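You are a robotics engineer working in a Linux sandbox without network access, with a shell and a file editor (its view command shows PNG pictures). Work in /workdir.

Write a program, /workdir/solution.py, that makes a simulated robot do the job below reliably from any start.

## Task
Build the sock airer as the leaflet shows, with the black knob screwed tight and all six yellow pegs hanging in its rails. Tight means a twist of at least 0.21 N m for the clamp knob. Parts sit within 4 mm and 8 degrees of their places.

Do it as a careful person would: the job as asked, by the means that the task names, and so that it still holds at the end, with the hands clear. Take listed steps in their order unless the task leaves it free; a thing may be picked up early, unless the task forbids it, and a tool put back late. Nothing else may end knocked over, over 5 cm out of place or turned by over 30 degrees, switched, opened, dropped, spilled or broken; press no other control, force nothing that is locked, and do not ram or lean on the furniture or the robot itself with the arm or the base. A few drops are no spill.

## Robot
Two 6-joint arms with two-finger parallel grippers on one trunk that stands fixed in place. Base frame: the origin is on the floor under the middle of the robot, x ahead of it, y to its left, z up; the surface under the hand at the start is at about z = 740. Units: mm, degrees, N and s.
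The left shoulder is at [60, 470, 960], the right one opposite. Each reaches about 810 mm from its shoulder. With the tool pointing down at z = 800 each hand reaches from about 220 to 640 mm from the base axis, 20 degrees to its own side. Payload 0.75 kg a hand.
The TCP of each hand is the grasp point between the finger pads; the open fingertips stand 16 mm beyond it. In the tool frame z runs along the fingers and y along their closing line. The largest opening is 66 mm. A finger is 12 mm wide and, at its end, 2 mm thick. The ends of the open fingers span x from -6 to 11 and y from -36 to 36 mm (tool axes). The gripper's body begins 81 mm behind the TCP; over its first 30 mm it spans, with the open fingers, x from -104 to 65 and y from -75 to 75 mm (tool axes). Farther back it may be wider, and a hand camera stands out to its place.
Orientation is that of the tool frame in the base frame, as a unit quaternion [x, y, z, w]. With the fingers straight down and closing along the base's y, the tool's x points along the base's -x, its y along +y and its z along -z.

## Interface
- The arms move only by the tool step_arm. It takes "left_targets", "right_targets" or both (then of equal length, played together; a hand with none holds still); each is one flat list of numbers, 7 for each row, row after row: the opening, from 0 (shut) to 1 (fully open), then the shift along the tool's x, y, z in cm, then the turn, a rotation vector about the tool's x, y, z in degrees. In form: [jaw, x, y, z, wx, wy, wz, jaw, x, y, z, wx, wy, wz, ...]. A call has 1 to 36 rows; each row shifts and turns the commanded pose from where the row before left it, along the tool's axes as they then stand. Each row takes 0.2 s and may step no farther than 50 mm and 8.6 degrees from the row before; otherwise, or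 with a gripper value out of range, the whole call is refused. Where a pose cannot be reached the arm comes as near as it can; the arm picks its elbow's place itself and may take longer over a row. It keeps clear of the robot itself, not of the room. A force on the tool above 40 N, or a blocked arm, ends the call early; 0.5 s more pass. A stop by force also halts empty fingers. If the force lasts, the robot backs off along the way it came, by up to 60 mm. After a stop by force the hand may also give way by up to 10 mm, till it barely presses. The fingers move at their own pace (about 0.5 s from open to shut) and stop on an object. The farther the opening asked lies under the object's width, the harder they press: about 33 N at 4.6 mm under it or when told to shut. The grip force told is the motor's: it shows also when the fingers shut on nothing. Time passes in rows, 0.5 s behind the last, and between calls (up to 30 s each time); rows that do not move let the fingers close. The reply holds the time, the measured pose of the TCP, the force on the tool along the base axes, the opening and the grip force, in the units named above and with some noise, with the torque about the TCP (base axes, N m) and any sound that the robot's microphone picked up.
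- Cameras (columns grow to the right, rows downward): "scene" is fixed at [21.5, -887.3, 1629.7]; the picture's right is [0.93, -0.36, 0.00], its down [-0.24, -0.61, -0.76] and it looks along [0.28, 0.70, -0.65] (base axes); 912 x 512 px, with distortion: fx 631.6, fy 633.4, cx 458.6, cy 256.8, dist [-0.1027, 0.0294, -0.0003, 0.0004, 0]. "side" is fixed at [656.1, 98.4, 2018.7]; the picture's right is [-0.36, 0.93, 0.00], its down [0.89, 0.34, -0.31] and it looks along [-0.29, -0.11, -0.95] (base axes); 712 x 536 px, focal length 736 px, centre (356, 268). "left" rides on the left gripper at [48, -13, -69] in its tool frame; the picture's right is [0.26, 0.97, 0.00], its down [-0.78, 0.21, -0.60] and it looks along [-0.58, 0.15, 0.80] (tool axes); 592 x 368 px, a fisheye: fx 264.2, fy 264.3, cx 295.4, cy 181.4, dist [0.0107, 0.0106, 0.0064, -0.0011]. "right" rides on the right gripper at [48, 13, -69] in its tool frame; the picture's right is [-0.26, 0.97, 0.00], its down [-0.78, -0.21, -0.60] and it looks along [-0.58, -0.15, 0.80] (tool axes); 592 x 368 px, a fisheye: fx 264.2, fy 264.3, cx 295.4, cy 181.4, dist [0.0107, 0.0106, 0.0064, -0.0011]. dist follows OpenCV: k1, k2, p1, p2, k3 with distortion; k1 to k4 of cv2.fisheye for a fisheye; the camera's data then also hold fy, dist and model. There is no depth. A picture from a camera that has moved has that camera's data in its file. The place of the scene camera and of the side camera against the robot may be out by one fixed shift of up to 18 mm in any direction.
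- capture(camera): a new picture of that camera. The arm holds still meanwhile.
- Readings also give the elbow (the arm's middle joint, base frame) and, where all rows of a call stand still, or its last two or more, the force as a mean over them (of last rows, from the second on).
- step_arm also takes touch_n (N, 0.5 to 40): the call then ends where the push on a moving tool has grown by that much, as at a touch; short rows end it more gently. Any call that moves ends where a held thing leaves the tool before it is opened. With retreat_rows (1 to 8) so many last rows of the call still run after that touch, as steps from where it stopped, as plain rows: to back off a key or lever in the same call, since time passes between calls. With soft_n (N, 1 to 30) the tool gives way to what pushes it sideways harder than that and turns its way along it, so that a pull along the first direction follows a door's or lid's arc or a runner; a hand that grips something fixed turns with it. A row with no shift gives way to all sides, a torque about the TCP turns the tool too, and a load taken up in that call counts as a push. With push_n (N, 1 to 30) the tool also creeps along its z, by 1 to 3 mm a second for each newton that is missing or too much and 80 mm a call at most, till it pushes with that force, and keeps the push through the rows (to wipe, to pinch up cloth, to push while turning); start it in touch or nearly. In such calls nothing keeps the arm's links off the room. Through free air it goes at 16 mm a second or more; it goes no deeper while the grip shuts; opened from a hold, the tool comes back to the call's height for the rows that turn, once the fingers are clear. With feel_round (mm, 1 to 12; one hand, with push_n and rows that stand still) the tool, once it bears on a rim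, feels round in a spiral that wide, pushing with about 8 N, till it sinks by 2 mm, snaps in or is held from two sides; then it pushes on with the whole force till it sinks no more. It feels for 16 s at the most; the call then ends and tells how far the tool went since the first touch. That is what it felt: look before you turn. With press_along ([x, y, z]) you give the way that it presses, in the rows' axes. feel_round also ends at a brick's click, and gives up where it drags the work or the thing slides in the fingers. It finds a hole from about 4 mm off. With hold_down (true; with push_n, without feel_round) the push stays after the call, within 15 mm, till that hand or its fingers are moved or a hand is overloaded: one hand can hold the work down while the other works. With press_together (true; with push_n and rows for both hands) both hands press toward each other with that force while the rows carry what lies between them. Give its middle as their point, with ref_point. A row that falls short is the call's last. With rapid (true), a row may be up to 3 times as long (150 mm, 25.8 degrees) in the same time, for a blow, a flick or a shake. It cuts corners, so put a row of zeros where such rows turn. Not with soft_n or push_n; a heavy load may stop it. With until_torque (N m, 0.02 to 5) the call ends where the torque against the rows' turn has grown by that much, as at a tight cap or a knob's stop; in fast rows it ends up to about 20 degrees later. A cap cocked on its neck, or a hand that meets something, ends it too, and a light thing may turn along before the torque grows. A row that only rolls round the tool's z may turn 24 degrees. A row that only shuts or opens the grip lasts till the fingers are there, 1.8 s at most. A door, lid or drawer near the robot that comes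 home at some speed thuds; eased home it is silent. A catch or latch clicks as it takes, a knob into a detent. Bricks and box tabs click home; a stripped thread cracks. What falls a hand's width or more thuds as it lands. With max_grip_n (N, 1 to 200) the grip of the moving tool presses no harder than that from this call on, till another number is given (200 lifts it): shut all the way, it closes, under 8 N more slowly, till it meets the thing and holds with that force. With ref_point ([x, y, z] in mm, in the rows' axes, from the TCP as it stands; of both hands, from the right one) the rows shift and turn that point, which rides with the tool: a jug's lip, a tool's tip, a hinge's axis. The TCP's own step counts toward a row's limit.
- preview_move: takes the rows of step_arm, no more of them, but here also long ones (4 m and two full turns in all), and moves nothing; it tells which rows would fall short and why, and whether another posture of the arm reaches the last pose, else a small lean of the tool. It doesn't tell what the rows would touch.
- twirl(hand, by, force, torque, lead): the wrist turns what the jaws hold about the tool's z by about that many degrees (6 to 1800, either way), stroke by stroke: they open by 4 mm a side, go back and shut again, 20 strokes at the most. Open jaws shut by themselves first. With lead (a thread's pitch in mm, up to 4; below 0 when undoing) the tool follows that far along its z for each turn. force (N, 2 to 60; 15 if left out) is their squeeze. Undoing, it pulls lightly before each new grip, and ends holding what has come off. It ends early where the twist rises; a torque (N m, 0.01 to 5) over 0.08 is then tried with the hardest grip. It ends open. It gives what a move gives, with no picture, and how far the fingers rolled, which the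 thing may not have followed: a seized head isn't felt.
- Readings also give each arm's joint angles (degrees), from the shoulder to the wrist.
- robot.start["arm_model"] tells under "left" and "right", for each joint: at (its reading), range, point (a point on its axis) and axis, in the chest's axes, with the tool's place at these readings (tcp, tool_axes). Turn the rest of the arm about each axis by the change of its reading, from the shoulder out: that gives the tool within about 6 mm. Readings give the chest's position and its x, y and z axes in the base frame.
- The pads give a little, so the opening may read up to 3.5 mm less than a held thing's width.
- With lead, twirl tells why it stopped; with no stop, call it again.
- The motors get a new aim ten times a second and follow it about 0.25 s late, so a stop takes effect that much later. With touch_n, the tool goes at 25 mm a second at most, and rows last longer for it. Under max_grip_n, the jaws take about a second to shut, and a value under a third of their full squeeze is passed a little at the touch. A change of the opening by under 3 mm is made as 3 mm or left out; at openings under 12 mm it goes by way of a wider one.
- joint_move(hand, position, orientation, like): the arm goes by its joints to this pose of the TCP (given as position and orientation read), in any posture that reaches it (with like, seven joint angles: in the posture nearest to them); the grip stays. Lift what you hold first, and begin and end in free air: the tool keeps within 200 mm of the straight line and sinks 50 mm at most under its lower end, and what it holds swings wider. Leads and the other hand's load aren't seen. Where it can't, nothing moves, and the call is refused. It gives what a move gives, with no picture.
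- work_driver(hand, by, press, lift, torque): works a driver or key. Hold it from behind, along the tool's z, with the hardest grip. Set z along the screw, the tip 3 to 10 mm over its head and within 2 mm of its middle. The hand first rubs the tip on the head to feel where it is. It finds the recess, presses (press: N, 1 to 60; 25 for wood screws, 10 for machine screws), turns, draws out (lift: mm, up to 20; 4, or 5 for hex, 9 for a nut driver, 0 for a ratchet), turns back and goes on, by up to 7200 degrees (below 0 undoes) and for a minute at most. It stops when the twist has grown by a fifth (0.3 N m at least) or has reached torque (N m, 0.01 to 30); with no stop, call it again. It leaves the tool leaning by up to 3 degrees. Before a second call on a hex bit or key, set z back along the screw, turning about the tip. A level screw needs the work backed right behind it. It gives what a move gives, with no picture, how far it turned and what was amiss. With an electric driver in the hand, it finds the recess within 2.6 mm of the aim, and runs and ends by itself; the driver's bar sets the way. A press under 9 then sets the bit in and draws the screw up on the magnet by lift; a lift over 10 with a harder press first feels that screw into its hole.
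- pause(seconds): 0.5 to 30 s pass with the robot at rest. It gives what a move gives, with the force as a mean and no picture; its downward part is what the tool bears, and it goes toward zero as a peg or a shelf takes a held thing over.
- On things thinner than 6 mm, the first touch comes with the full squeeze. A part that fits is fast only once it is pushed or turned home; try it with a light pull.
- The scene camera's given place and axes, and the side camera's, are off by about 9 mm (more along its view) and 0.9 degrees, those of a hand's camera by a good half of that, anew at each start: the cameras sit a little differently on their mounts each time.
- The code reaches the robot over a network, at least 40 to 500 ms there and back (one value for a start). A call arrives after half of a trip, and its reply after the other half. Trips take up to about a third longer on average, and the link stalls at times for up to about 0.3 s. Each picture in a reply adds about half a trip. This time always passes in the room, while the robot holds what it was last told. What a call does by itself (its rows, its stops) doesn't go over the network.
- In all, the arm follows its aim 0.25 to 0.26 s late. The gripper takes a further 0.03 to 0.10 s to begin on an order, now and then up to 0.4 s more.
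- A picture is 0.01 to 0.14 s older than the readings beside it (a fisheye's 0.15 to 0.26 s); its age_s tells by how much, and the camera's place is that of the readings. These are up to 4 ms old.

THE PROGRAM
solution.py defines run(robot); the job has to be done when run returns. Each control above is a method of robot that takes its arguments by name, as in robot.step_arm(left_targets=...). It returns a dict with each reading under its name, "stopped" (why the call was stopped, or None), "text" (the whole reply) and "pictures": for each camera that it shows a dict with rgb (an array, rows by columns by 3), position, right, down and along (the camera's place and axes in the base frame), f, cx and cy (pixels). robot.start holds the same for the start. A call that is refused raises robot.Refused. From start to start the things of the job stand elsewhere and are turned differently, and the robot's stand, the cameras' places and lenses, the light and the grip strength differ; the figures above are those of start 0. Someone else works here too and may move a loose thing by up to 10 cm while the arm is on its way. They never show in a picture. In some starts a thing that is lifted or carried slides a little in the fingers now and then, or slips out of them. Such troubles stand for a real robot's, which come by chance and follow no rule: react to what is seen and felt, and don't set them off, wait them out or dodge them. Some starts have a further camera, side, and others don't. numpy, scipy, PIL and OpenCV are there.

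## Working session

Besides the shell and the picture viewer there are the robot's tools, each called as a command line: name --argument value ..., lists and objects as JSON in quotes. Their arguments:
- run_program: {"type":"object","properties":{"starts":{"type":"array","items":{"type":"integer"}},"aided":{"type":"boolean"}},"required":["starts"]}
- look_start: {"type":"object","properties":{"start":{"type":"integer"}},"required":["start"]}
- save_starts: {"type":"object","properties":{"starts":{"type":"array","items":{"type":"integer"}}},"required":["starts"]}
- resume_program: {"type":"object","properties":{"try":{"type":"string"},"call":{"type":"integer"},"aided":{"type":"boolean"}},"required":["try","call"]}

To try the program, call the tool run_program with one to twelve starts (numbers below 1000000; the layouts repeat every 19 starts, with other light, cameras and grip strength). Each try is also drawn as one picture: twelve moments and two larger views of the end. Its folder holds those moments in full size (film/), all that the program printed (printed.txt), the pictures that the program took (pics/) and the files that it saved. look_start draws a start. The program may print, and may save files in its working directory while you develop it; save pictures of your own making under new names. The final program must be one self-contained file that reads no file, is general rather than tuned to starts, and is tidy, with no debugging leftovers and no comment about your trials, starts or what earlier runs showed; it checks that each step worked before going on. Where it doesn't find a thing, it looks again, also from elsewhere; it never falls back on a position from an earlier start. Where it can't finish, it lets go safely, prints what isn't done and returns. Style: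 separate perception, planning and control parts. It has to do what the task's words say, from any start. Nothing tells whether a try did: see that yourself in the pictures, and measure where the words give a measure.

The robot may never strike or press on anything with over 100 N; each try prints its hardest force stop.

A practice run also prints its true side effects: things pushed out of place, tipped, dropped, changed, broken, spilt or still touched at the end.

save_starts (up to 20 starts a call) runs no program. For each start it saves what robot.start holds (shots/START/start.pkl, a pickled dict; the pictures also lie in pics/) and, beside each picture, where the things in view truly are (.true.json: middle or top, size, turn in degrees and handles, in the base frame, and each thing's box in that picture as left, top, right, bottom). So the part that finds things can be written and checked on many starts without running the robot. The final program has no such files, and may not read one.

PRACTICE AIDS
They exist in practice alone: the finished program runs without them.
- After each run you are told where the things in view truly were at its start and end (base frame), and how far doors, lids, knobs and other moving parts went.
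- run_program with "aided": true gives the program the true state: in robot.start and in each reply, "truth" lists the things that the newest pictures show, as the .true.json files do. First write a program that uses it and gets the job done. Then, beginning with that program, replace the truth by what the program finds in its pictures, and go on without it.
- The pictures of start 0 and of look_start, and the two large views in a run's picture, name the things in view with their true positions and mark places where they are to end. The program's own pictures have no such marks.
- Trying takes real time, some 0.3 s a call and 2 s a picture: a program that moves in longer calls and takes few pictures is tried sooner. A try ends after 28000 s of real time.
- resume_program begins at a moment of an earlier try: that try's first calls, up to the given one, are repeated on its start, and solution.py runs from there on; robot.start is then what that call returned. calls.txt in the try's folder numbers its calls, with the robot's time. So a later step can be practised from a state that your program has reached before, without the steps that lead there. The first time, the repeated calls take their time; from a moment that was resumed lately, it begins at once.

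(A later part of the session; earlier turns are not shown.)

```bash
cd /workdir; cat src/d_finding.py src/d_watching.py
```

```text
# ======================================================================================
# Perception: colours, calibration, and finding the things on the table
# ======================================================================================

COLOURS = ("other", "table", "clear", "plain", "black", "wood", "yellow", "red", "blue")
TABLE_BOUNDS = np.array([[180.0, -600.0], [780.0, 600.0]])
TABLE_DEPTH = 520.0
LEAFLET_WIDTH, LEAFLET_SLOPE = 420.0, 1.8
PLATFORM_FRONT, PLATFORM_TOP = 195.0, 836.0


def tints(view):
    """For each pixel: log ratios of red and of blue to green, and the log brightness."""
    logs = np.log(cv2.GaussianBlur(view.image, (0, 0), 0.9) + 8)
    return logs[..., 0] - logs[..., 1], logs[..., 2] - logs[..., 1], logs[..., 1]


def label_colours(views):
    """Gives each view a picture of colour names, judged against the table's own colour."""
    grid = np.stack(np.meshgrid(np.arange(300, 580, 8.0), np.arange(-400, 400, 8.0), [TABLE_Z]), -1).reshape(-1, 3)
    for model in dict.fromkeys(view.model for view in views):
        own = [(view, view.cells(view.project(grid))) for view in views if view.model is model]
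        ground = np.concatenate([np.stack(tints(view), -1)[cells][~view.hidden[cells]] for view, cells in own])
        table = np.percentile(ground, 35, axis=0)
        for width in (0.12, 0.08, 0.06, 0.06):
            table = np.median(ground[(np.abs(ground - table) < [width, 2.5 * width, 9]).all(1)], axis=0)
        for view, _ in own:
            red, blue, light = (part - level for part, level in zip(tints(view), table))
            rules = {"blue": (blue > 0.25) & (blue - red > 0.4),
                     "red": (red > 0.58) & (blue > -0.4),
                     "yellow": (red > 0.07) & (blue < -0.12 - 1.15 * red),
                     "wood": red > 0.21,
                     "black": (light < -0.45) & (red + 0.4 * blue > 0.075),
                     "plain": red + 0.15 * blue > 0.075,
                     "other": (red < -0.25) | (blue < -0.3),
                     "clear": red < -0.035}
            view.labels = np.select(list(rules.values()), [COLOURS.index(name) for name in rules],
                                    COLOURS.index("table")).astype(np.uint8)


def colour_spots(view, colour, height, least, most):
    """Rays to the middles of whole patches of one colour with a fitting area (mm2)."""
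    count, labels = cv2.connectedComponents((view.labels == COLOURS.index(colour)).astype(np.uint8))
    cut = labels[cv2.dilate(view.hidden.astype(np.uint8), np.ones((3, 3), np.uint8)) > 0]
    spots = []
    for label in np.setdiff1d(np.nonzero(np.bincount(labels.ravel()) > 30)[0], np.append(cut, 0)):
        rays = view.rays(np.argwhere(labels == label)[:, ::-1])
        dips = np.maximum(-(rays @ view.camera[2, :3]), 0.2)
        area = len(rays) * ((view.camera[2, 3] - TABLE_Z - height) / dips.mean() / view.focal[0]) ** 2
        if dips.mean() > 0.5 and least < area < most:
            spots.append(unit((rays / dips[:, None] ** 4).sum(0)))
    return spots


def calibrate_roughly(views):
    """First fit of the arms' errors: red, blue and yellow spots must agree between the views."""
    marks = (("red", 12, 2500, 9000), ("blue", 7, 900, 4500), ("yellow", 38, 200, 1400))
    spots = [(i, k, ray, TABLE_Z + mark[1]) for i, view in enumerate(views) for k, mark in enumerate(marks)
             for ray in colour_spots(view, *mark)]
    index, kind, rays, heights = (np.array(column) for column in zip(*spots))
    a, b = np.nonzero(np.triu((kind[:, None] == kind) & (index[:, None] != index)))
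    models = list(dict.fromkeys(view.model for view in views))

    def differences(x):
        for model, part in zip(models, x.reshape(len(models), 9)):
            model.errors[:9] = part * ARM_SPREADS[:9]
        cameras = np.array([view.model.camera(view.joints) for view in views])[index]
        ways = (cameras[:, :3, :3] @ rays[:, :, None])[..., 0]
        places = cameras[:, :2, 3] + ways[:, :2] * ((heights - cameras[:, 2, 3]) / ways[:, 2])[:, None]
        return places[a] - places[b]

    x = np.zeros(9 * len(models))
    for spread in np.geomspace(50, 4, 16):
        misfit = differences(x)
        slopes = np.stack([(differences(x + nudge) - misfit) / 0.01 for nudge in 0.01 * np.eye(len(x))], -1)
        trust = np.where(kind[a] == 2, 0.5 * (spread < 20), 1.0)
        weights = trust * np.exp(-(misfit ** 2).sum(1) / (2 * spread ** 2)) / max(spread / 2, 4) ** 2
        x -= np.linalg.solve(np.einsum("n,nij,nik->jk", weights, slopes, slopes) + np.eye(len(x)),
                             np.einsum("n,nij,ni->j", weights, slopes, misfit) + x)
    differences(x)
    for view in views:
        view.place()


class Votes:
    """For each cell of the space over the table, the share of views that see each colour there."""

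    def __init__(self, views, step, height, ignored=()):
        self.step = step
        self.origin = np.append(TABLE_BOUNDS[0], TABLE_Z + step / 2)
        axes = [np.arange(low, high, step) for low, high in zip(self.origin, [*TABLE_BOUNDS[1], TABLE_Z + height])]
        self.points = np.stack(np.meshgrid(*map(np.float32, axes), indexing="ij"), -1)
        points = self.points.reshape(-1, 3)
        votes = np.zeros((len(COLOURS), len(points)), np.float32)
        for view in views:
            hidden = view.hidden | view.covered_by(hull for thing in ignored for hull in thing.hulls())
            for some in np.array_split(np.arange(len(points)), 40):
                local = carry(inverse(view.camera).astype(np.float32), points[some])
                cells = view.cells(view.pixels(local))
                votes[view.labels[cells], some] += ~hidden[cells] * (350 / np.maximum(length(local), 300)) ** 3
        votes /= votes.sum(0) + 0.2
        self.shares = votes.reshape(len(COLOURS), *self.points.shape[:3])

    def share(self, *colours):
        return sum(self.shares[COLOURS.index(colour)] for colour in colours)

    def best_poses(self, kind, taken, count):
        """Resting poses whose inside shows the thing's colour and whose surroundings do not."""
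        shape = SHAPES[kind]
        empty = np.minimum(self.share("table", "clear") * 2.5, 1)
        own = self.share(*shape.looks())
        inside, outside = (own, -own) if shape.colour == "clear" else (own - empty, (empty - own) / 2)
        seeds = ndimage.uniform_filter(inside[:, :, 2], 3) > 0.15
        seeds = np.argwhere(seeds)
        seeds = seeds[(seeds % (2 if shape.radius > 60 else 1) == 0).all(1)]
        for thing in taken:
            seeds = seeds[thing.distance(self.points[seeds[:, 0], seeds[:, 1], 2]) > 3]
        pad = int(shape.radius / self.step) + 6
        inside, outside = (np.pad(volume, ((pad, pad), (pad, pad), (0, 0))) for volume in (inside, outside))
        strides = np.array(inside.strides) // inside.itemsize
        rng = np.random.default_rng(0)
        body, halo = (rng.permutation(shape.cloud(max(3.5, shape.radius / 40), *bounds)) for bounds in ((-99, -2), (7, 13)))
        found = []
        for way, rest in enumerate(resting_poses(kind)):
            sweep = 360 / len(symmetries(kind)) if way == 0 else 360
            poses = turn("z", np.arange(0, sweep, np.clip(250 / shape.radius, 2, 15))) @ rest
            scores = np.zeros((len(poses), len(seeds)))
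            for volume, cloud in ((inside, body), (outside, halo)):
                heights = carry(rest, cloud)[:, 2] - TABLE_Z
                cloud = cloud[(heights > 1) & (heights < self.step * volume.shape[2] - 1)][:90]
                for score, cells in zip(scores, np.round((carry(poses, cloud) - self.origin * Z) / self.step).astype(int)):
                    score += volume.ravel()[((seeds + pad) @ strides[:2])[:, None] + cells @ strides].mean(1)
            best = scores.argmax(0)
            found += [(score - 0.05 * (way > 0), way, seed, poses[k]) for score, seed, k in zip(scores.max(0), seeds, best)]
        chosen = []
        for score, way, seed, pose in sorted(found, key=lambda entry: -entry[0]):
            if len(chosen) == count or score < 0.25:
                break
            if all(way != other or length(seed - place) * self.step > 22 for _, other, place, _ in chosen):
                chosen.append((score, way, seed, shift(*self.points[seed[0], seed[1], 0, :2]) @ pose))
        return [(score, pose) for score, _, _, pose in chosen]


def best_views(views, thing, count, screens=()):
    """The views that show most of the thing."""
    seen = [EdgeSamples.of(view, thing, screens).worth.sum() for view in views]
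    return [views[k] for k in np.argsort(seen)[::-1][:count]]


def see_notch(views, rail, others):
    """Turns a rail over if its notch fits the pictures better that way."""
    def support(pose):
        detail = Thing(rail.kind, pose).around(rail.middle(), 22)
        slack = freedom(detail, shift(*rail.middle()), [0.7, 0.7, 0.2, 0, 0, 0.3])
        return adjust(views, {detail: slack}, (2, 1.5, 1), screens=others, view_spreads=STILL)[detail]

    views = best_views(views, rail.around(rail.middle(), 22), 4, others)
    if support(rail.turned_over()) > support(rail.pose) + 0.03:
        rail.pose = rail.turned_over()


def fit_resting(views, thing, others):
    """Fits a thing that lies on the table, tries its other ways to stand, and returns the support."""
    tries = []
    schedule = (7, 5, 4, 3, 2, 1.5, 1) if thing.kind == "cover" else (3, 2, 1.5, 1)
    for pose in look_alikes(thing):
        trial = Thing(thing.kind, pose)
        support = adjust(views, {trial: lying_freedom(trial, 5, 12)}, schedule, screens=others, view_spreads=STILL)
        tries.append((support[trial] - 0.08 * (trial.pose[2, 2] < -0.9), trial.pose))
    support, thing.pose = max(tries, key=lambda entry: entry[0])
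    if "rail" in thing.kind:
        see_notch(views, thing, others)
    return support


def look_alikes(thing):
    """Poses that colours alone cannot tell from the thing's own."""
    if thing.kind == "base":
        return thing.pose @ turn("z", [0, 30, 60])
    axis = {"peg": 2, "white rail": 0, "red rail": 0}.get(thing.kind)
    if axis is None:
        return [thing.pose]
    if abs(thing.pose[2, axis]) > 0.9:
        return shift(*thing.middle()) @ turn("z", np.arange(0, 180, 30)) @ shift(*-thing.middle()) @ thing.pose
    return [shift(*thing.middle()[:2]) @ turn("z", heading(thing.pose[:3, axis]) - heading(rest[:3, axis])) @ rest
            for rest in resting_poses(thing.kind) if abs(rest[2, axis]) < 0.9]


def overlaps(a, b):
    return (b.distance(carry(a.pose, a.shape.cloud(max(4.0, a.shape.radius / 20), -99, -1))) < -5).any()


def find_things(views, kinds, known, ignored=()):
    """Finds things of the given kinds (one for each mention) beside those already known."""
    if not kinds:
        return []
    votes = Votes(views, 4.0, 108, ignored)
    found = []
    for kind in [kind for kind in SEARCH_ORDER if kind in kinds]:
        wanted, rated = kinds.count(kind), []
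        others = known + found
        candidates = votes.best_poses(kind, others, wanted + 3)
        if kind == "post":
            candidates = [(1.2, block.pose @ shift(z=6)) for block in others if block.kind == "post block"] + candidates
        for score, pose in candidates:
            if score > min(candidates[:wanted], key=lambda entry: entry[0])[0] - 0.25:
                thing = Thing(kind, pose)
                support = fit_resting(best_views(views, thing, 6), thing, others)
                rated.append((score + 1.5 * support, thing, score, support))
        TRACE("candidates", kind, [(r[1].middle()[:2].round().tolist(), round(float(r[2]), 2), round(float(r[3]), 2)) for r in rated])
        for _, thing, _, support in sorted(rated, key=lambda entry: -entry[0]):
            rivals = [other for other in known + found if (kind, other.kind) != ("post", "post block")]
            if wanted and support > (0.15 if kind == "cover" else 0.38) and not any(overlaps(thing, other) for other in rivals):
                found.append(thing)
                wanted -= 1
    return found


SEARCH_ORDER = ("base", "hub", "disc", "red rail", "white rail", "peg block", "post block", "post", "peg", "knob", "cover")
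FURNISHINGS = ["peg block", "post block", "cover"]


def calibrate(views):
    """Finds both arms' errors from the survey's pictures."""
    adjust(views, {}, (7, 6, 5, 4, 3, 2, 1, 1), calibrate=True)
    label_colours(views)
    calibrate_roughly(views)
    marks = find_things(views, ["base", "hub", "disc", "red rail", "white rail", "peg block", "post block"], [])
    adjust(views, {thing: lying_freedom(thing, 20, 5) for thing in marks}, (4, 3, 2.5, 2, 1.5, 1, 1), calibrate=True)


class Ground:
    """The table's outline and the heights of whatever stands on it apart from the known things."""

    def __init__(self, views, known):
        votes = Votes(views, 6.0, 280, ignored=known)
        self.step, self.origin = votes.step, votes.origin[:2]
        bare = votes.share("table", "clear")
        top = cv2.morphologyEx((bare[:, :, 0] > 0.6).astype(np.uint8), cv2.MORPH_OPEN, np.ones((5, 5), np.uint8))
        self.table = cv2.fillConvexPoly(np.zeros_like(top), cv2.convexHull(cv2.findNonZero(top)), 1) > 0
        filled = bare < 0.12
        foot = filled[:, :, 1] & (votes.share(*COLOURS)[:, :, 1] > 0.6) & ndimage.binary_erosion(self.table, iterations=3, border_value=1)
        foot = ndimage.binary_dilation(ndimage.binary_opening(foot, np.ones((2, 2))))
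        filled = ndimage.binary_dilation(filled, np.ones((3, 3, 1)))
        self.heights = foot * np.cumprod(filled[:, :, 1:], axis=2).sum(2) * self.step + foot * self.step
        self.wall = self.origin[0] + self.step * np.nonzero(self.table.any(1))[0][0] + TABLE_DEPTH
        self.fill_in()

    def fill_in(self):
        """Thin things are thicker than they seem, and what is as wide as a leaflet slopes back like one."""
        labels, count = ndimage.label(self.heights)
        for label in range(1, count + 1):
            patch = labels == label
            if patch.sum() * self.step ** 2 < 900:
                self.heights[ndimage.binary_dilation(patch)] = self.heights[patch].max()
            if patch.any(0).sum() * self.step > LEAFLET_WIDTH / 2:
                depth = np.cumsum(np.cumsum(patch, axis=0) > 0, axis=0) * self.step
                self.heights = np.where(depth > 0, np.minimum(depth * LEAFLET_SLOPE, 280), self.heights)
        solid = self.heights[..., None] > np.arange(60) * self.step
        self.free = (ndimage.distance_transform_edt(~solid, self.step) - self.step / 2).astype(np.float32)

    def strangers(self):
        """The middles of the small things that were not recognised."""
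        labels, count = ndimage.label(self.heights)
        patches = [np.argwhere(labels == label) for label in range(1, count + 1)]
        return [np.append(self.origin + self.step * cells.mean(0), TABLE_Z + 20) for cells in patches if len(cells) * self.step ** 2 < 9000]

    def cells(self, points):
        cells = (points - [*(self.origin - self.step / 2), TABLE_Z]) / self.step
        return tuple(np.clip(cells, 0, np.array(self.free.shape) - 1).astype(int).T)

    def distance(self, points):
        """Distance of points from the table, the robot's platform, the wall and the unknown things."""
        x, _, z = points.T
        platform = np.hypot(np.maximum(x - PLATFORM_FRONT, 0), np.maximum(z - PLATFORM_TOP, 0))
        return np.minimum(np.minimum(self.free[self.cells(points)], z - TABLE_Z + 1), np.minimum(platform, self.wall - x))


# ======================================================================================
# Perception: taking stock of the table, and close looks at single things
# ======================================================================================

WIDE, NARROW, EXACT = (7, 5, 4, 3, 2, 1.5, 1, 1), (4, 3, 2, 1.5, 1, 1), (2, 1.5, 1)
CLOSE_SPREADS = np.array([1.5, 1.5, 1.2, 0.25, 0.25, 0.25])
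SURE, DOUBTFUL = 0.55, 0.33


def still_there(views, things, tower):
    """Those of the things that the pictures show where they were. A rail looks much the same when pushed along."""
    slacks = {thing: freedom(thing, shift(*thing.middle()), [3, 3, 0, 0, 0, 4]) for thing in things}
    supports = adjust(views, slacks, NARROW, screens=tower) if things else {}
    TRACE("still there", [(thing.kind, round(found, 2)) for thing, found in supports.items()])
    return [thing for thing in things if supports[thing] > {"cover": 0.12, "white rail": 0.7, "red rail": 0.7}.get(thing.kind, 0.45)]


def settle_all(views, things, tower):
    """Fits the things on the table and the arms' errors together, twice trying the things' other ways to lie."""
    lying = [thing for thing in things if thing.lowest() < TABLE_Z + 8]
    for _ in range(2):
        adjust(views, {thing: lying_freedom(thing, 5, 5) for thing in lying}, (2.5, 1.5, 1, 1), screens=tower, calibrate=True)
        for thing in lying:
            if thing.kind in KIT:
                fit_resting(best_views(views, thing, 6), thing, [other for other in things + tower if other is not thing])


def best_fit(views, thing, guesses, slack, screens=(), schedule=NARROW):
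    """Fits a thing from each of some first guesses. Keeps the best pose and returns its support."""
    fits = []
    for rank, pose in enumerate(guesses):
        thing.pose = pose
        support = adjust(views, {thing: slack(thing)}, schedule, screens=screens, view_spreads=STILL)[thing]
        fits.append((support - 0.02 * (rank > 0), thing.pose))
    support, thing.pose = max(fits, key=lambda fit: fit[0])
    return support


def see_loose(view, thing, screens):
    """Fits a loose thing in a close picture and returns the support."""
    def slack(fitted):
        return freedom(fitted, shift(*fitted.middle()), [4, 4, 0.5, 0.2, 0.2, 8])

    first = Thing(thing.kind, thing.pose)
    others = [other for other in screens if other is not thing]
    support = best_fit([view], thing, [first.pose], slack, others, WIDE)
    if support < SURE:
        moves = likely_moves([view], [first], others, shift(*first.middle()), [14, 14, 0, 0, 0, 15])
        is_standing_peg = thing.kind == "peg" and abs(first.pose[2, 2]) > 0.9
        guesses = moves[:2, None] @ first.pose @ turn("z", [-30, 0, 30]) if is_standing_peg else moves @ first.pose
        support = best_fit([view], thing, [thing.pose, *guesses.reshape(-1, 4, 4)], slack, others)
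    if "rail" in thing.kind and abs(thing.pose[2, 0]) < 0.1:
        moves = likely_moves([view], [thing], others, thing.pose, [110, 0, 0, 0, 0, 0])
        support = best_fit([view], thing, [thing.pose, *(moves @ thing.pose)], slack, others)
        see_notch([view], thing, others)
    return support


def see_held(view, load):
    """Fits a thing whose pose is given in the tool frame, hides it in the picture and returns the support."""
    def slack(fitted):
        return freedom(fitted, pad, [1.5, 0.5, 1.5, 0.7, 3, 1])

    pad, first = view.tool @ shift(*PAD), Thing(load.kind, view.tool @ load.pose)
    held = copy.copy(first)
    support = best_fit([view], held, [first.pose], slack)
    if support < SURE:
        slips = likely_moves([view], [first], [], pad, [8, 0, 10, 0, 28, 0])
        support = best_fit([view], held, [held.pose, *(slips @ first.pose)], slack)
    before, load.pose = load.pose, inverse(view.tool) @ held.pose
    TRACE("load", load.kind, support, to_twist(inverse(shift(*PAD)) @ load.pose @ inverse(before) @ shift(*PAD)))
    view.hidden |= view.covered_by(held.hulls())
    return support


def shown(view, things, screens):
    """How much of each thing's outline lies open to a view."""
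    return np.array([EdgeSamples.of(view, thing, [*things, *screens]).worth.sum() for thing in things])


def fit_tower(views, parts, screens, schedule):
    """Fits the cameras and the parts built so far, and returns each one's support.

    The whole may shift and turn on the table, the post rocks in its socket, and each part may turn about it.
    The round base alone shows too little of how it is turned.
    """
    base = parts[0]
    socket = base.pose @ shift(z=(POST_SEAT + SOCKET_TOP) / 2)
    turning = 1.0 if len(parts) > 1 else 0.05
    own = {part: freedom(part, part.pose, [0, 0, 0, 0, 0, turning]) for part in parts}
    joined = {part: freedom(part, socket, [1, 1, 0, *[0.7 * (part is not base)] * 2, 2 * turning]) for part in parts}
    return np.array(list(adjust(views, own, schedule, joined, screens, CLOSE_SPREADS).values()))


def stack_of(tower):
    return [tower[index] for index in range(KNOB + 1) if index in tower]


def tower_in_sight(views, tower, screens):
    """For each part of the stack, how much the views can tell of the tower by it."""
    parts = stack_of(tower)
    return sum(shown(view, parts, screens) for view in views) * [4 if "rail" in part.kind else 1 for part in parts]


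def see_tower(views, tower, screens, schedule, reach=(12, 24)):
    """Fits the tower and returns the support. If that is poor, it searches so many mm and degrees around."""
    def place(poses):
        for part, pose in zip(parts, poses):
            part.pose = pose

    def fit(poses, widths):
        place(poses)
        support = np.average(fit_tower(views, parts, screens, widths), weights=weights)
        return support, [part.pose for part in parts], [(view.camera, view.tool) for view in views]

    parts, weights = stack_of(tower), tower_in_sight(views, tower, screens) + 1e-3
    axis = shift(*parts[0].pose[:2, 3], TABLE_Z)
    plans = np.array([part.pose for part in AIRER[:len(parts)]])
    yaws = np.array([heading((part.pose @ inverse(plan))[:3, 0]) for part, plan in zip(parts, plans)])
    shared = yaws[min(len(parts) - 1, KIT.index("white rail"))]
    play = [6] + [1.5] * (len(parts) - 1)
    first = axis @ turn("z", shared + np.clip((yaws - shared + 180) % 360 - 180, np.negative(play), play)) @ plans
    best = fit(first, schedule)
    if best[0] < SURE:
        place(first)
        for view in views:
            view.place()
        moves = likely_moves(views, parts[:5], screens, axis, [reach[0], reach[0], 0, 0, 0, reach[1]])
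        other = max((fit(move @ first, NARROW) for move in moves), key=lambda entry: entry[0])
        best = other if other[0] > max(best[0] + 0.06, SURE - 0.1) else best
    support, poses, cameras = best
    place(poses if support > DOUBTFUL else first)
    for view, placing in zip(views, cameras):
        view.camera, view.tool = placing
    for index in tower:
        if KIT[index] == "peg":
            tower[index].pose = tower[HOLDERS[index]].pose @ within_holder(index)
    return support


def see_detail(view, thing, point, radius, screens):
    """Fits only the edges of a thing near a point. Returns the thing's pose by those, and their support."""
    def slack(fitted):
        return freedom(fitted, pose_of(fitted.pose[:3, :3], point), [1, 1, 0.2, 0.1, 0.1, 1])

    detail = thing.around(point, radius)
    support = best_fit([view], detail, [detail.pose], slack, [other for other in screens if other is not thing])
    return detail.pose, support


def see_lift(views, part, seated, highest, screens):
    """How far above the pose `seated` the pictures show a part, and the support for that."""
    def slack(fitted):
        return freedom(fitted, fitted.pose, [0.4, 0.4, 1.5, 0.7, 0.7, 2])

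    support = best_fit(views, part, seated @ shift(z=np.arange(0, highest + 5, 4.0)), slack, screens, EXACT)
    return (inverse(seated) @ part.pose)[2, 3], support


def colour_share(views, thing, screens):
    """How much of the thing's open surface the pictures show in its colour."""
    points = carry(thing.pose, thing.shape.cloud(3.0, -99, -2))
    own = [COLOURS.index(name) for name in thing.shape.looks() + ("wood",) * (thing.kind == "peg")]
    hits = [np.zeros(3)]
    for view in views:
        cells = view.cells(view.project(points))
        hidden = [blocked(view.camera[:3, 3], points, other, 0.5) for other in screens if other is not thing]
        hits.append(np.isin(view.labels[cells], own)[~np.any([view.hidden[cells], *hidden], 0)])
    return np.concatenate(hits).mean()
```

```bash
cd /workdir; cat src/e_planning.py src/e_world.py
```

```text
# ======================================================================================
# Planning: room for the arm, and paths
# ======================================================================================

PATH_ROOM = 16.0
TRAVEL_PER_DEGREE = np.array([9, 9, 7, 3.5, 3.5, 2.2])


def box_points(low, high, step):
    """Points on the surface of a box, at most `step` apart."""
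    axes = [np.linspace(a, b, int(np.ceil((b - a) / step)) + 1) for a, b in zip(low, high)]
    grid = np.stack(np.meshgrid(*axes), -1).reshape(-1, 3)
    return grid[((grid == low) | (grid == high)).any(1)]


@functools.cache
def gripper_spheres(side, opening):
    """Centres and radii of spheres that cover a gripper, in the tool frame."""
    pieces = []
    for back in (0, 5, 10, 16, 23, 31, 41, 52, 66, 82):
        taper = min(back, 52)
        cut = box_points((-1.5 - 0.352 * taper, opening / 2 + 0.095 * back, 16 - back),
                         (9 + 0.2 * taper, opening / 2 + 2 + 0.67 * taper, 16 - back), 6 + back / 4)
        pieces += [(cut * [1, s, 1], 2 + back / 14) for s in (1, -1)]
    camera_y = -13 if side == "left" else 13
    pieces += [(box_points((-28, -63, -113), (28, 63, -93), 22), 18),
               (box_points((-92, -18, -118), (-45, 18, -93), 22), 18),
               (box_points((42, camera_y - 10, -100), (56, camera_y + 10, -76), 22), 18),
               (np.outer([-135, -165, -200], Z), 46)]
    return np.concatenate([c for c, _ in pieces]), np.concatenate([np.full(len(c), r) for c, r in pieces])


class Obstacles:
    """Everything that the arm has to keep off. `daring` is taken off the spare room round the gripper's body."""

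    def __init__(self, things, ground, daring):
        self.things, self.ground, self.daring = list(things), ground, daring

    def plus(self, *things):
        return Obstacles([*self.things, *things], self.ground, self.daring)

    def without(self, *things):
        return Obstacles([thing for thing in self.things if thing not in things], self.ground, self.daring)

    def clearance(self, centres, radii):
        """For each set of spheres (... x n x 3), the least gap to an obstacle, up to PATH_ROOM."""
        radii = radii - self.daring * (radii > 10)
        points = centres.reshape(-1, 3)
        reach = np.broadcast_to(radii + PATH_ROOM, centres.shape[:-1]).ravel()
        free = np.minimum(self.ground.distance(points), reach)
        x, y, z = points.T.copy()
        for thing in self.things:
            corners = carry(thing.pose, thing.shape.corners)
            middle, half = (corners.max(0) + corners.min(0)) / 2, np.ptp(corners, axis=0) / 2
            near = np.nonzero(z - reach < middle[2] + half[2])[0]
            near = near[np.abs(y[near] - middle[1]) < half[1] + reach[near]]
            near = near[np.abs(x[near] - middle[0]) < half[0] + reach[near]]
            free[near] = np.minimum(free[near], thing.distance(points[near]))
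        return (free.reshape(centres.shape[:-1]) - radii).min(-1)


class FloorRoom:
    """A map of how far each place on the table is from its edges and from what stands on or over it."""

    def __init__(self, obstacles):
        self.step, self.origin = obstacles.ground.step, obstacles.ground.origin
        free = (obstacles.ground.table & ~ndimage.binary_dilation(obstacles.ground.heights, iterations=4)).astype(np.uint8)
        for hull in (hull for thing in obstacles.things for hull in thing.hulls()):
            cells = np.round((hull[:, :2] - self.origin) / self.step).astype(np.int32)
            cv2.fillConvexPoly(free, cv2.convexHull(cells[:, ::-1].copy()), 0)
        self.room = (ndimage.distance_transform_edt(np.pad(free, 1))[1:-1, 1:-1] - 0.5) * self.step

    def at(self, points):
        cells = (points[..., :2] - self.origin) / self.step
        return ndimage.map_coordinates(self.room, cells.reshape(-1, 2).T, order=1).reshape(cells.shape[:-1])

    def places(self, least, stride):
        """Places with at least that much room, on every `stride`-th cell."""
        return self.origin + np.argwhere(self.room[::stride, ::stride] >= least) * stride * self.step


class Body:
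    """Spheres that cover an arm's forearm, its gripper and the thing that it holds."""

    def __init__(self, model, opening, load=None):
        self.model = model
        self.centres, self.radii = gripper_spheres(model.side, round(opening))
        if load is not None:
            points = carry(load.pose, load.shape.edges[::2, 0])
            self.centres = np.concatenate([self.centres, points])
            self.radii = np.append(self.radii, np.full(len(points), 2.0))

    def spheres(self, joints):
        elbow, _, tool = self.model.frames(joints)
        forearm = carry(elbow, np.outer(np.linspace(60, FOREARM, 7), X))
        return np.concatenate([carry(tool, self.centres), forearm], -2), np.append(self.radii, np.full(7, 42.0))

    def clearance(self, obstacles, joints):
        return obstacles.clearance(*self.spheres(joints))


def travel(a, b):
    """Roughly how far the gripper moves between two sets of joint angles."""
    return length((b - a) * TRAVEL_PER_DEGREE)


def plan_path(body, obstacles, start, goal):
    """Joint angles at the corners of a clear path, or None. Near its ends it may be tighter."""
    ends = np.array([start, goal])
    end_room = body.clearance(obstacles, ends)
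    end_spheres = body.spheres(ends)[0][:, :-7:10]

    def are_clear(joints, room):
        centres, radii = body.spheres(joints)
        away = length(centres[:, None, :-7:10] - end_spheres).mean(-1)
        needed = np.minimum((end_room - 1.5 + away * room / 60).min(-1), room - 0.5)
        return obstacles.clearance(centres, radii) >= needed

    @functools.cache
    def is_joined(a, b, room):
        steps = np.linspace(nodes[a], nodes[b], int(travel(nodes[a], nodes[b]) / 9) + 2)
        return are_clear(steps[2::5], room).all() and are_clear(steps, room).all()

    def search(room):
        queue, reached = [(0.0, 0.0, [0])], set()
        for _ in range(1500):
            if not queue:
                break
            _, so_far, route = heapq.heappop(queue)
            node = route[-1]
            if node in reached or (node and not is_joined(route[-2], node, room)):
                continue
            if node == 1:
                return nodes[route]
            reached.add(node)
            costs = so_far + travel(nodes[node], nodes) + 40
            for other, outlook in enumerate(costs + 1.3 * travel(nodes, goal)):
                if other not in reached:
                    heapq.heappush(queue, (outlook, costs[other], route + [other]))
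        return None

    if end_room[1] < end_room[0]:
        path = plan_path(body, obstacles, goal, start)
        return None if path is None else path[::-1]
    rng, tools = np.random.default_rng(0), body.model.tool(ends)
    rises = [body.model.joints(shift(z=[30, 70, 130]) @ tool) for tool in tools]
    folds = [end + np.outer([4, 10, 20], fold) for end in ends for fold in ([0, -1, 0, 0, 0, 0], [0, -1.5, 1.2, 0, 0, 0])]
    nodes, fresh = ends, np.concatenate(rises + folds)
    for room, spread in ((PATH_ROOM, 8), (PATH_ROOM, 16), (PATH_ROOM, 28), (11, 12), (11, 20), (7, 12), (7, 30), (7, 20)):
        fresh = fresh[joint_margin(fresh) > 0]
        nodes = np.concatenate([nodes, fresh[are_clear(fresh, room)]])
        path = search(room)
        if path is not None:
            return path
        along = np.clip(rng.uniform(-0.3, 1.3, (30, 1)), 0, 1)
        between = start + (goal - start) * along + spread * (rng.normal(size=(30, 6)) * [0.6, 0.6, 1, 1, 1, 1.5] - [0, 0.6, 0, 0, 0, 0])
        beside = [body.model.joints(shift(*(5 * spread * (rng.normal(size=(15, 3)) + 0.7 * Z)).T) @ tool) for tool in tools]
        fresh = np.concatenate([between, *beside])
    return None


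def straight_path(model, start, goal, step=10.0):
    """Joint angles along the straight way between two poses of the tool."""
    twist = to_twist(inverse(start) @ goal)
    count = int(max(length(twist[:3]), 4 * length(twist[3:])) / step) + 1
    return model.joints(np.array([start @ from_twist(twist * k / count) for k in range(1, count + 1)]))


class Seat:
    """The place of the airer's part number `index`, fixed to the part that takes it."""

    def __init__(self, index, anchor, relative):
        self.index, self.kind, self.anchor, self.relative = index, KIT[index], anchor, relative

    def pose(self, lift=0.0):
        return self.anchor.pose @ self.relative @ shift(z=lift)


class World:
    """What is known of the table: its ground, the things that are not in a hand, and what is built.

    `tower` maps numbers of the airer's parts to things; `site` is where its base is to stand.
    """

    def __init__(self, things, ground):
        self.things, self.ground = things, ground
        self.tower, self.site, self.is_tight, self.daring = {}, None, False, 0.0

    def obstacles(self):
        return Obstacles(self.things, self.ground, self.daring)

    def foreseen(self, index):
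        """The obstacles, apart from loose parts, when that part's turn has come. Tightening the knob turns the airer a little."""
        parts = [self.planned(k) for k in self.open_places() if k < index]
        if index > KNOB and not self.is_tight:
            parts += [Thing(kind, self.planned(KIT.index(kind)).pose @ turn("z", yaw)) for kind in PEG_HOLES for yaw in (4, -11)]
        return self.obstacles().without(*self.loose()).plus(*parts)

    def loose(self, *kinds):
        return [thing for thing in self.things if thing.kind in (kinds or KIT) and thing not in self.tower.values()]

    def missing(self, kinds):
        return list((collections.Counter(kinds) - collections.Counter(thing.kind for thing in self.things)).elements())

    def open_places(self, *kinds):
        return [index for index, kind in enumerate(KIT) if index not in self.tower and kind in (kinds or KIT)]

    def planned(self, index):
        """A part of the airer where it is going to be."""
        return Thing(KIT[index], (self.tower[0].pose if self.tower else self.site) @ AIRER[index].pose)

    def seats(self, index):
        """The seats of a part, one for each way round that it can go."""
        holder, ways = HOLDERS[index], symmetries(KIT[index])
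        anchor = self.tower.get(holder) or self.planned(holder)
        return [Seat(index, anchor, within_holder(index) @ way) for way in ways[::len(ways) // 8 or 1]]

    def add(self, thing, seat):
        """Counts a thing as built in."""
        thing.pose = seat.anchor.pose @ within_holder(seat.index)
        self.tower[seat.index] = thing


KNOB_HOME = 4.5


def is_home(kind, lift):
    """Whether a part that far above its seat is as deep in as it goes without turning."""
    return lift < {"red rail": 5.5, "knob": 16, "peg": 20}.get(kind, 8)


def find_tower(views, world):
    """Fits the tower anew; if it is not near its old place, its base is looked for everywhere."""
    def fit(reach):
        best = sorted(views, key=lambda view: -tower_in_sight([view], world.tower, []).sum())[:6]
        return see_tower(best, world.tower, world.loose(), WIDE, reach)

    if fit((12, 24)) < 0.5:
        for base in find_things(views, ["base"], []):
            moved = shift(*(base.pose - world.tower[0].pose)[:2, 3])
            for part in world.tower.values():
                part.pose = moved @ part.pose
            fit((3, 90))
    near = [view for view in views if tower_in_sight([view], world.tower, []).sum() > 100]
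    fit_tower(near, stack_of(world.tower), world.loose(), NARROW)


def see_in_seat(views, world, index):
    """The part that the pictures show in or just above a seat, and its lift; (None, inf) if there is none."""
    known = world.tower.get(index)
    seated = known.pose if known else world.seats(index)[0].pose()
    part, screens = Thing(KIT[index], seated), [other for other in world.tower.values() if other is not known]
    views = best_views(views, part, 4, screens)
    for highest in (0, ENTRY[part.kind]):
        lift, support = see_lift(views, part, seated, highest, screens)
        TRACE("in seat", index, lift, support, colour_share(views, part, screens))
        if support + colour_share(views, part, screens) / 2 > 0.64:
            return part, lift
    return None, np.inf


def check_seats(views, world):
    """Counts as built what the pictures show at home in its seat. A part that is stuck above its seat counts as loose."""
    def check(index):
        part, lift = see_in_seat(views, world, index)
        if part and is_home(part.kind, lift):
            world.tower.setdefault(index, Thing(part.kind, part.pose @ shift(z=-lift)))
        else:
            world.tower.pop(index, None)
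            loose.extend([part] if part and all(length(part.middle() - other.middle()) > 20 for other in loose) else [])
        if index == KNOB and lift > KNOB_HOME:
            world.is_tight = False
        return index in world.tower

    loose = [thing for thing in world.things if thing not in world.tower.values() and thing.lowest() < TABLE_Z + 60]
    any(check(index) for index in range(min(len(stack_of(world.tower)), KNOB), 0, -1))
    for index in range(KNOB + 1, len(KIT)):
        if HOLDERS[index] in world.tower:
            check(index)
        else:
            world.tower.pop(index, None)
    world.things = [*world.tower.values(), *loose]


def survey(views, world):
    """Brings what is known of the table up to date with pictures of all of it."""
    label_colours(views)
    if world.tower:
        find_tower(views, world)
        check_seats(views, world)
        for view in views:
            view.place()
    if len(world.tower) == 1:
        world.tower = {}
    tower = list(world.tower.values())
    world.things = tower + still_there(views, [thing for thing in world.things if thing not in tower], tower)
    world.things += find_things(views, world.missing(KIT + FURNISHINGS), world.things, tower[1:])
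    world.things += find_things(views, world.missing(KIT), world.things, world.things)
    settle_all(views, [thing for thing in world.things if thing not in tower], tower)
    world.ground = Ground(views, world.things)
    TRACE("stock", sorted(world.tower), world.missing(KIT + FURNISHINGS), [(t.kind, t.middle().round().tolist(), round(heading(t.pose[:3, 0])), round(float(t.pose[2, 2]), 1)) for t in world.loose()])
```

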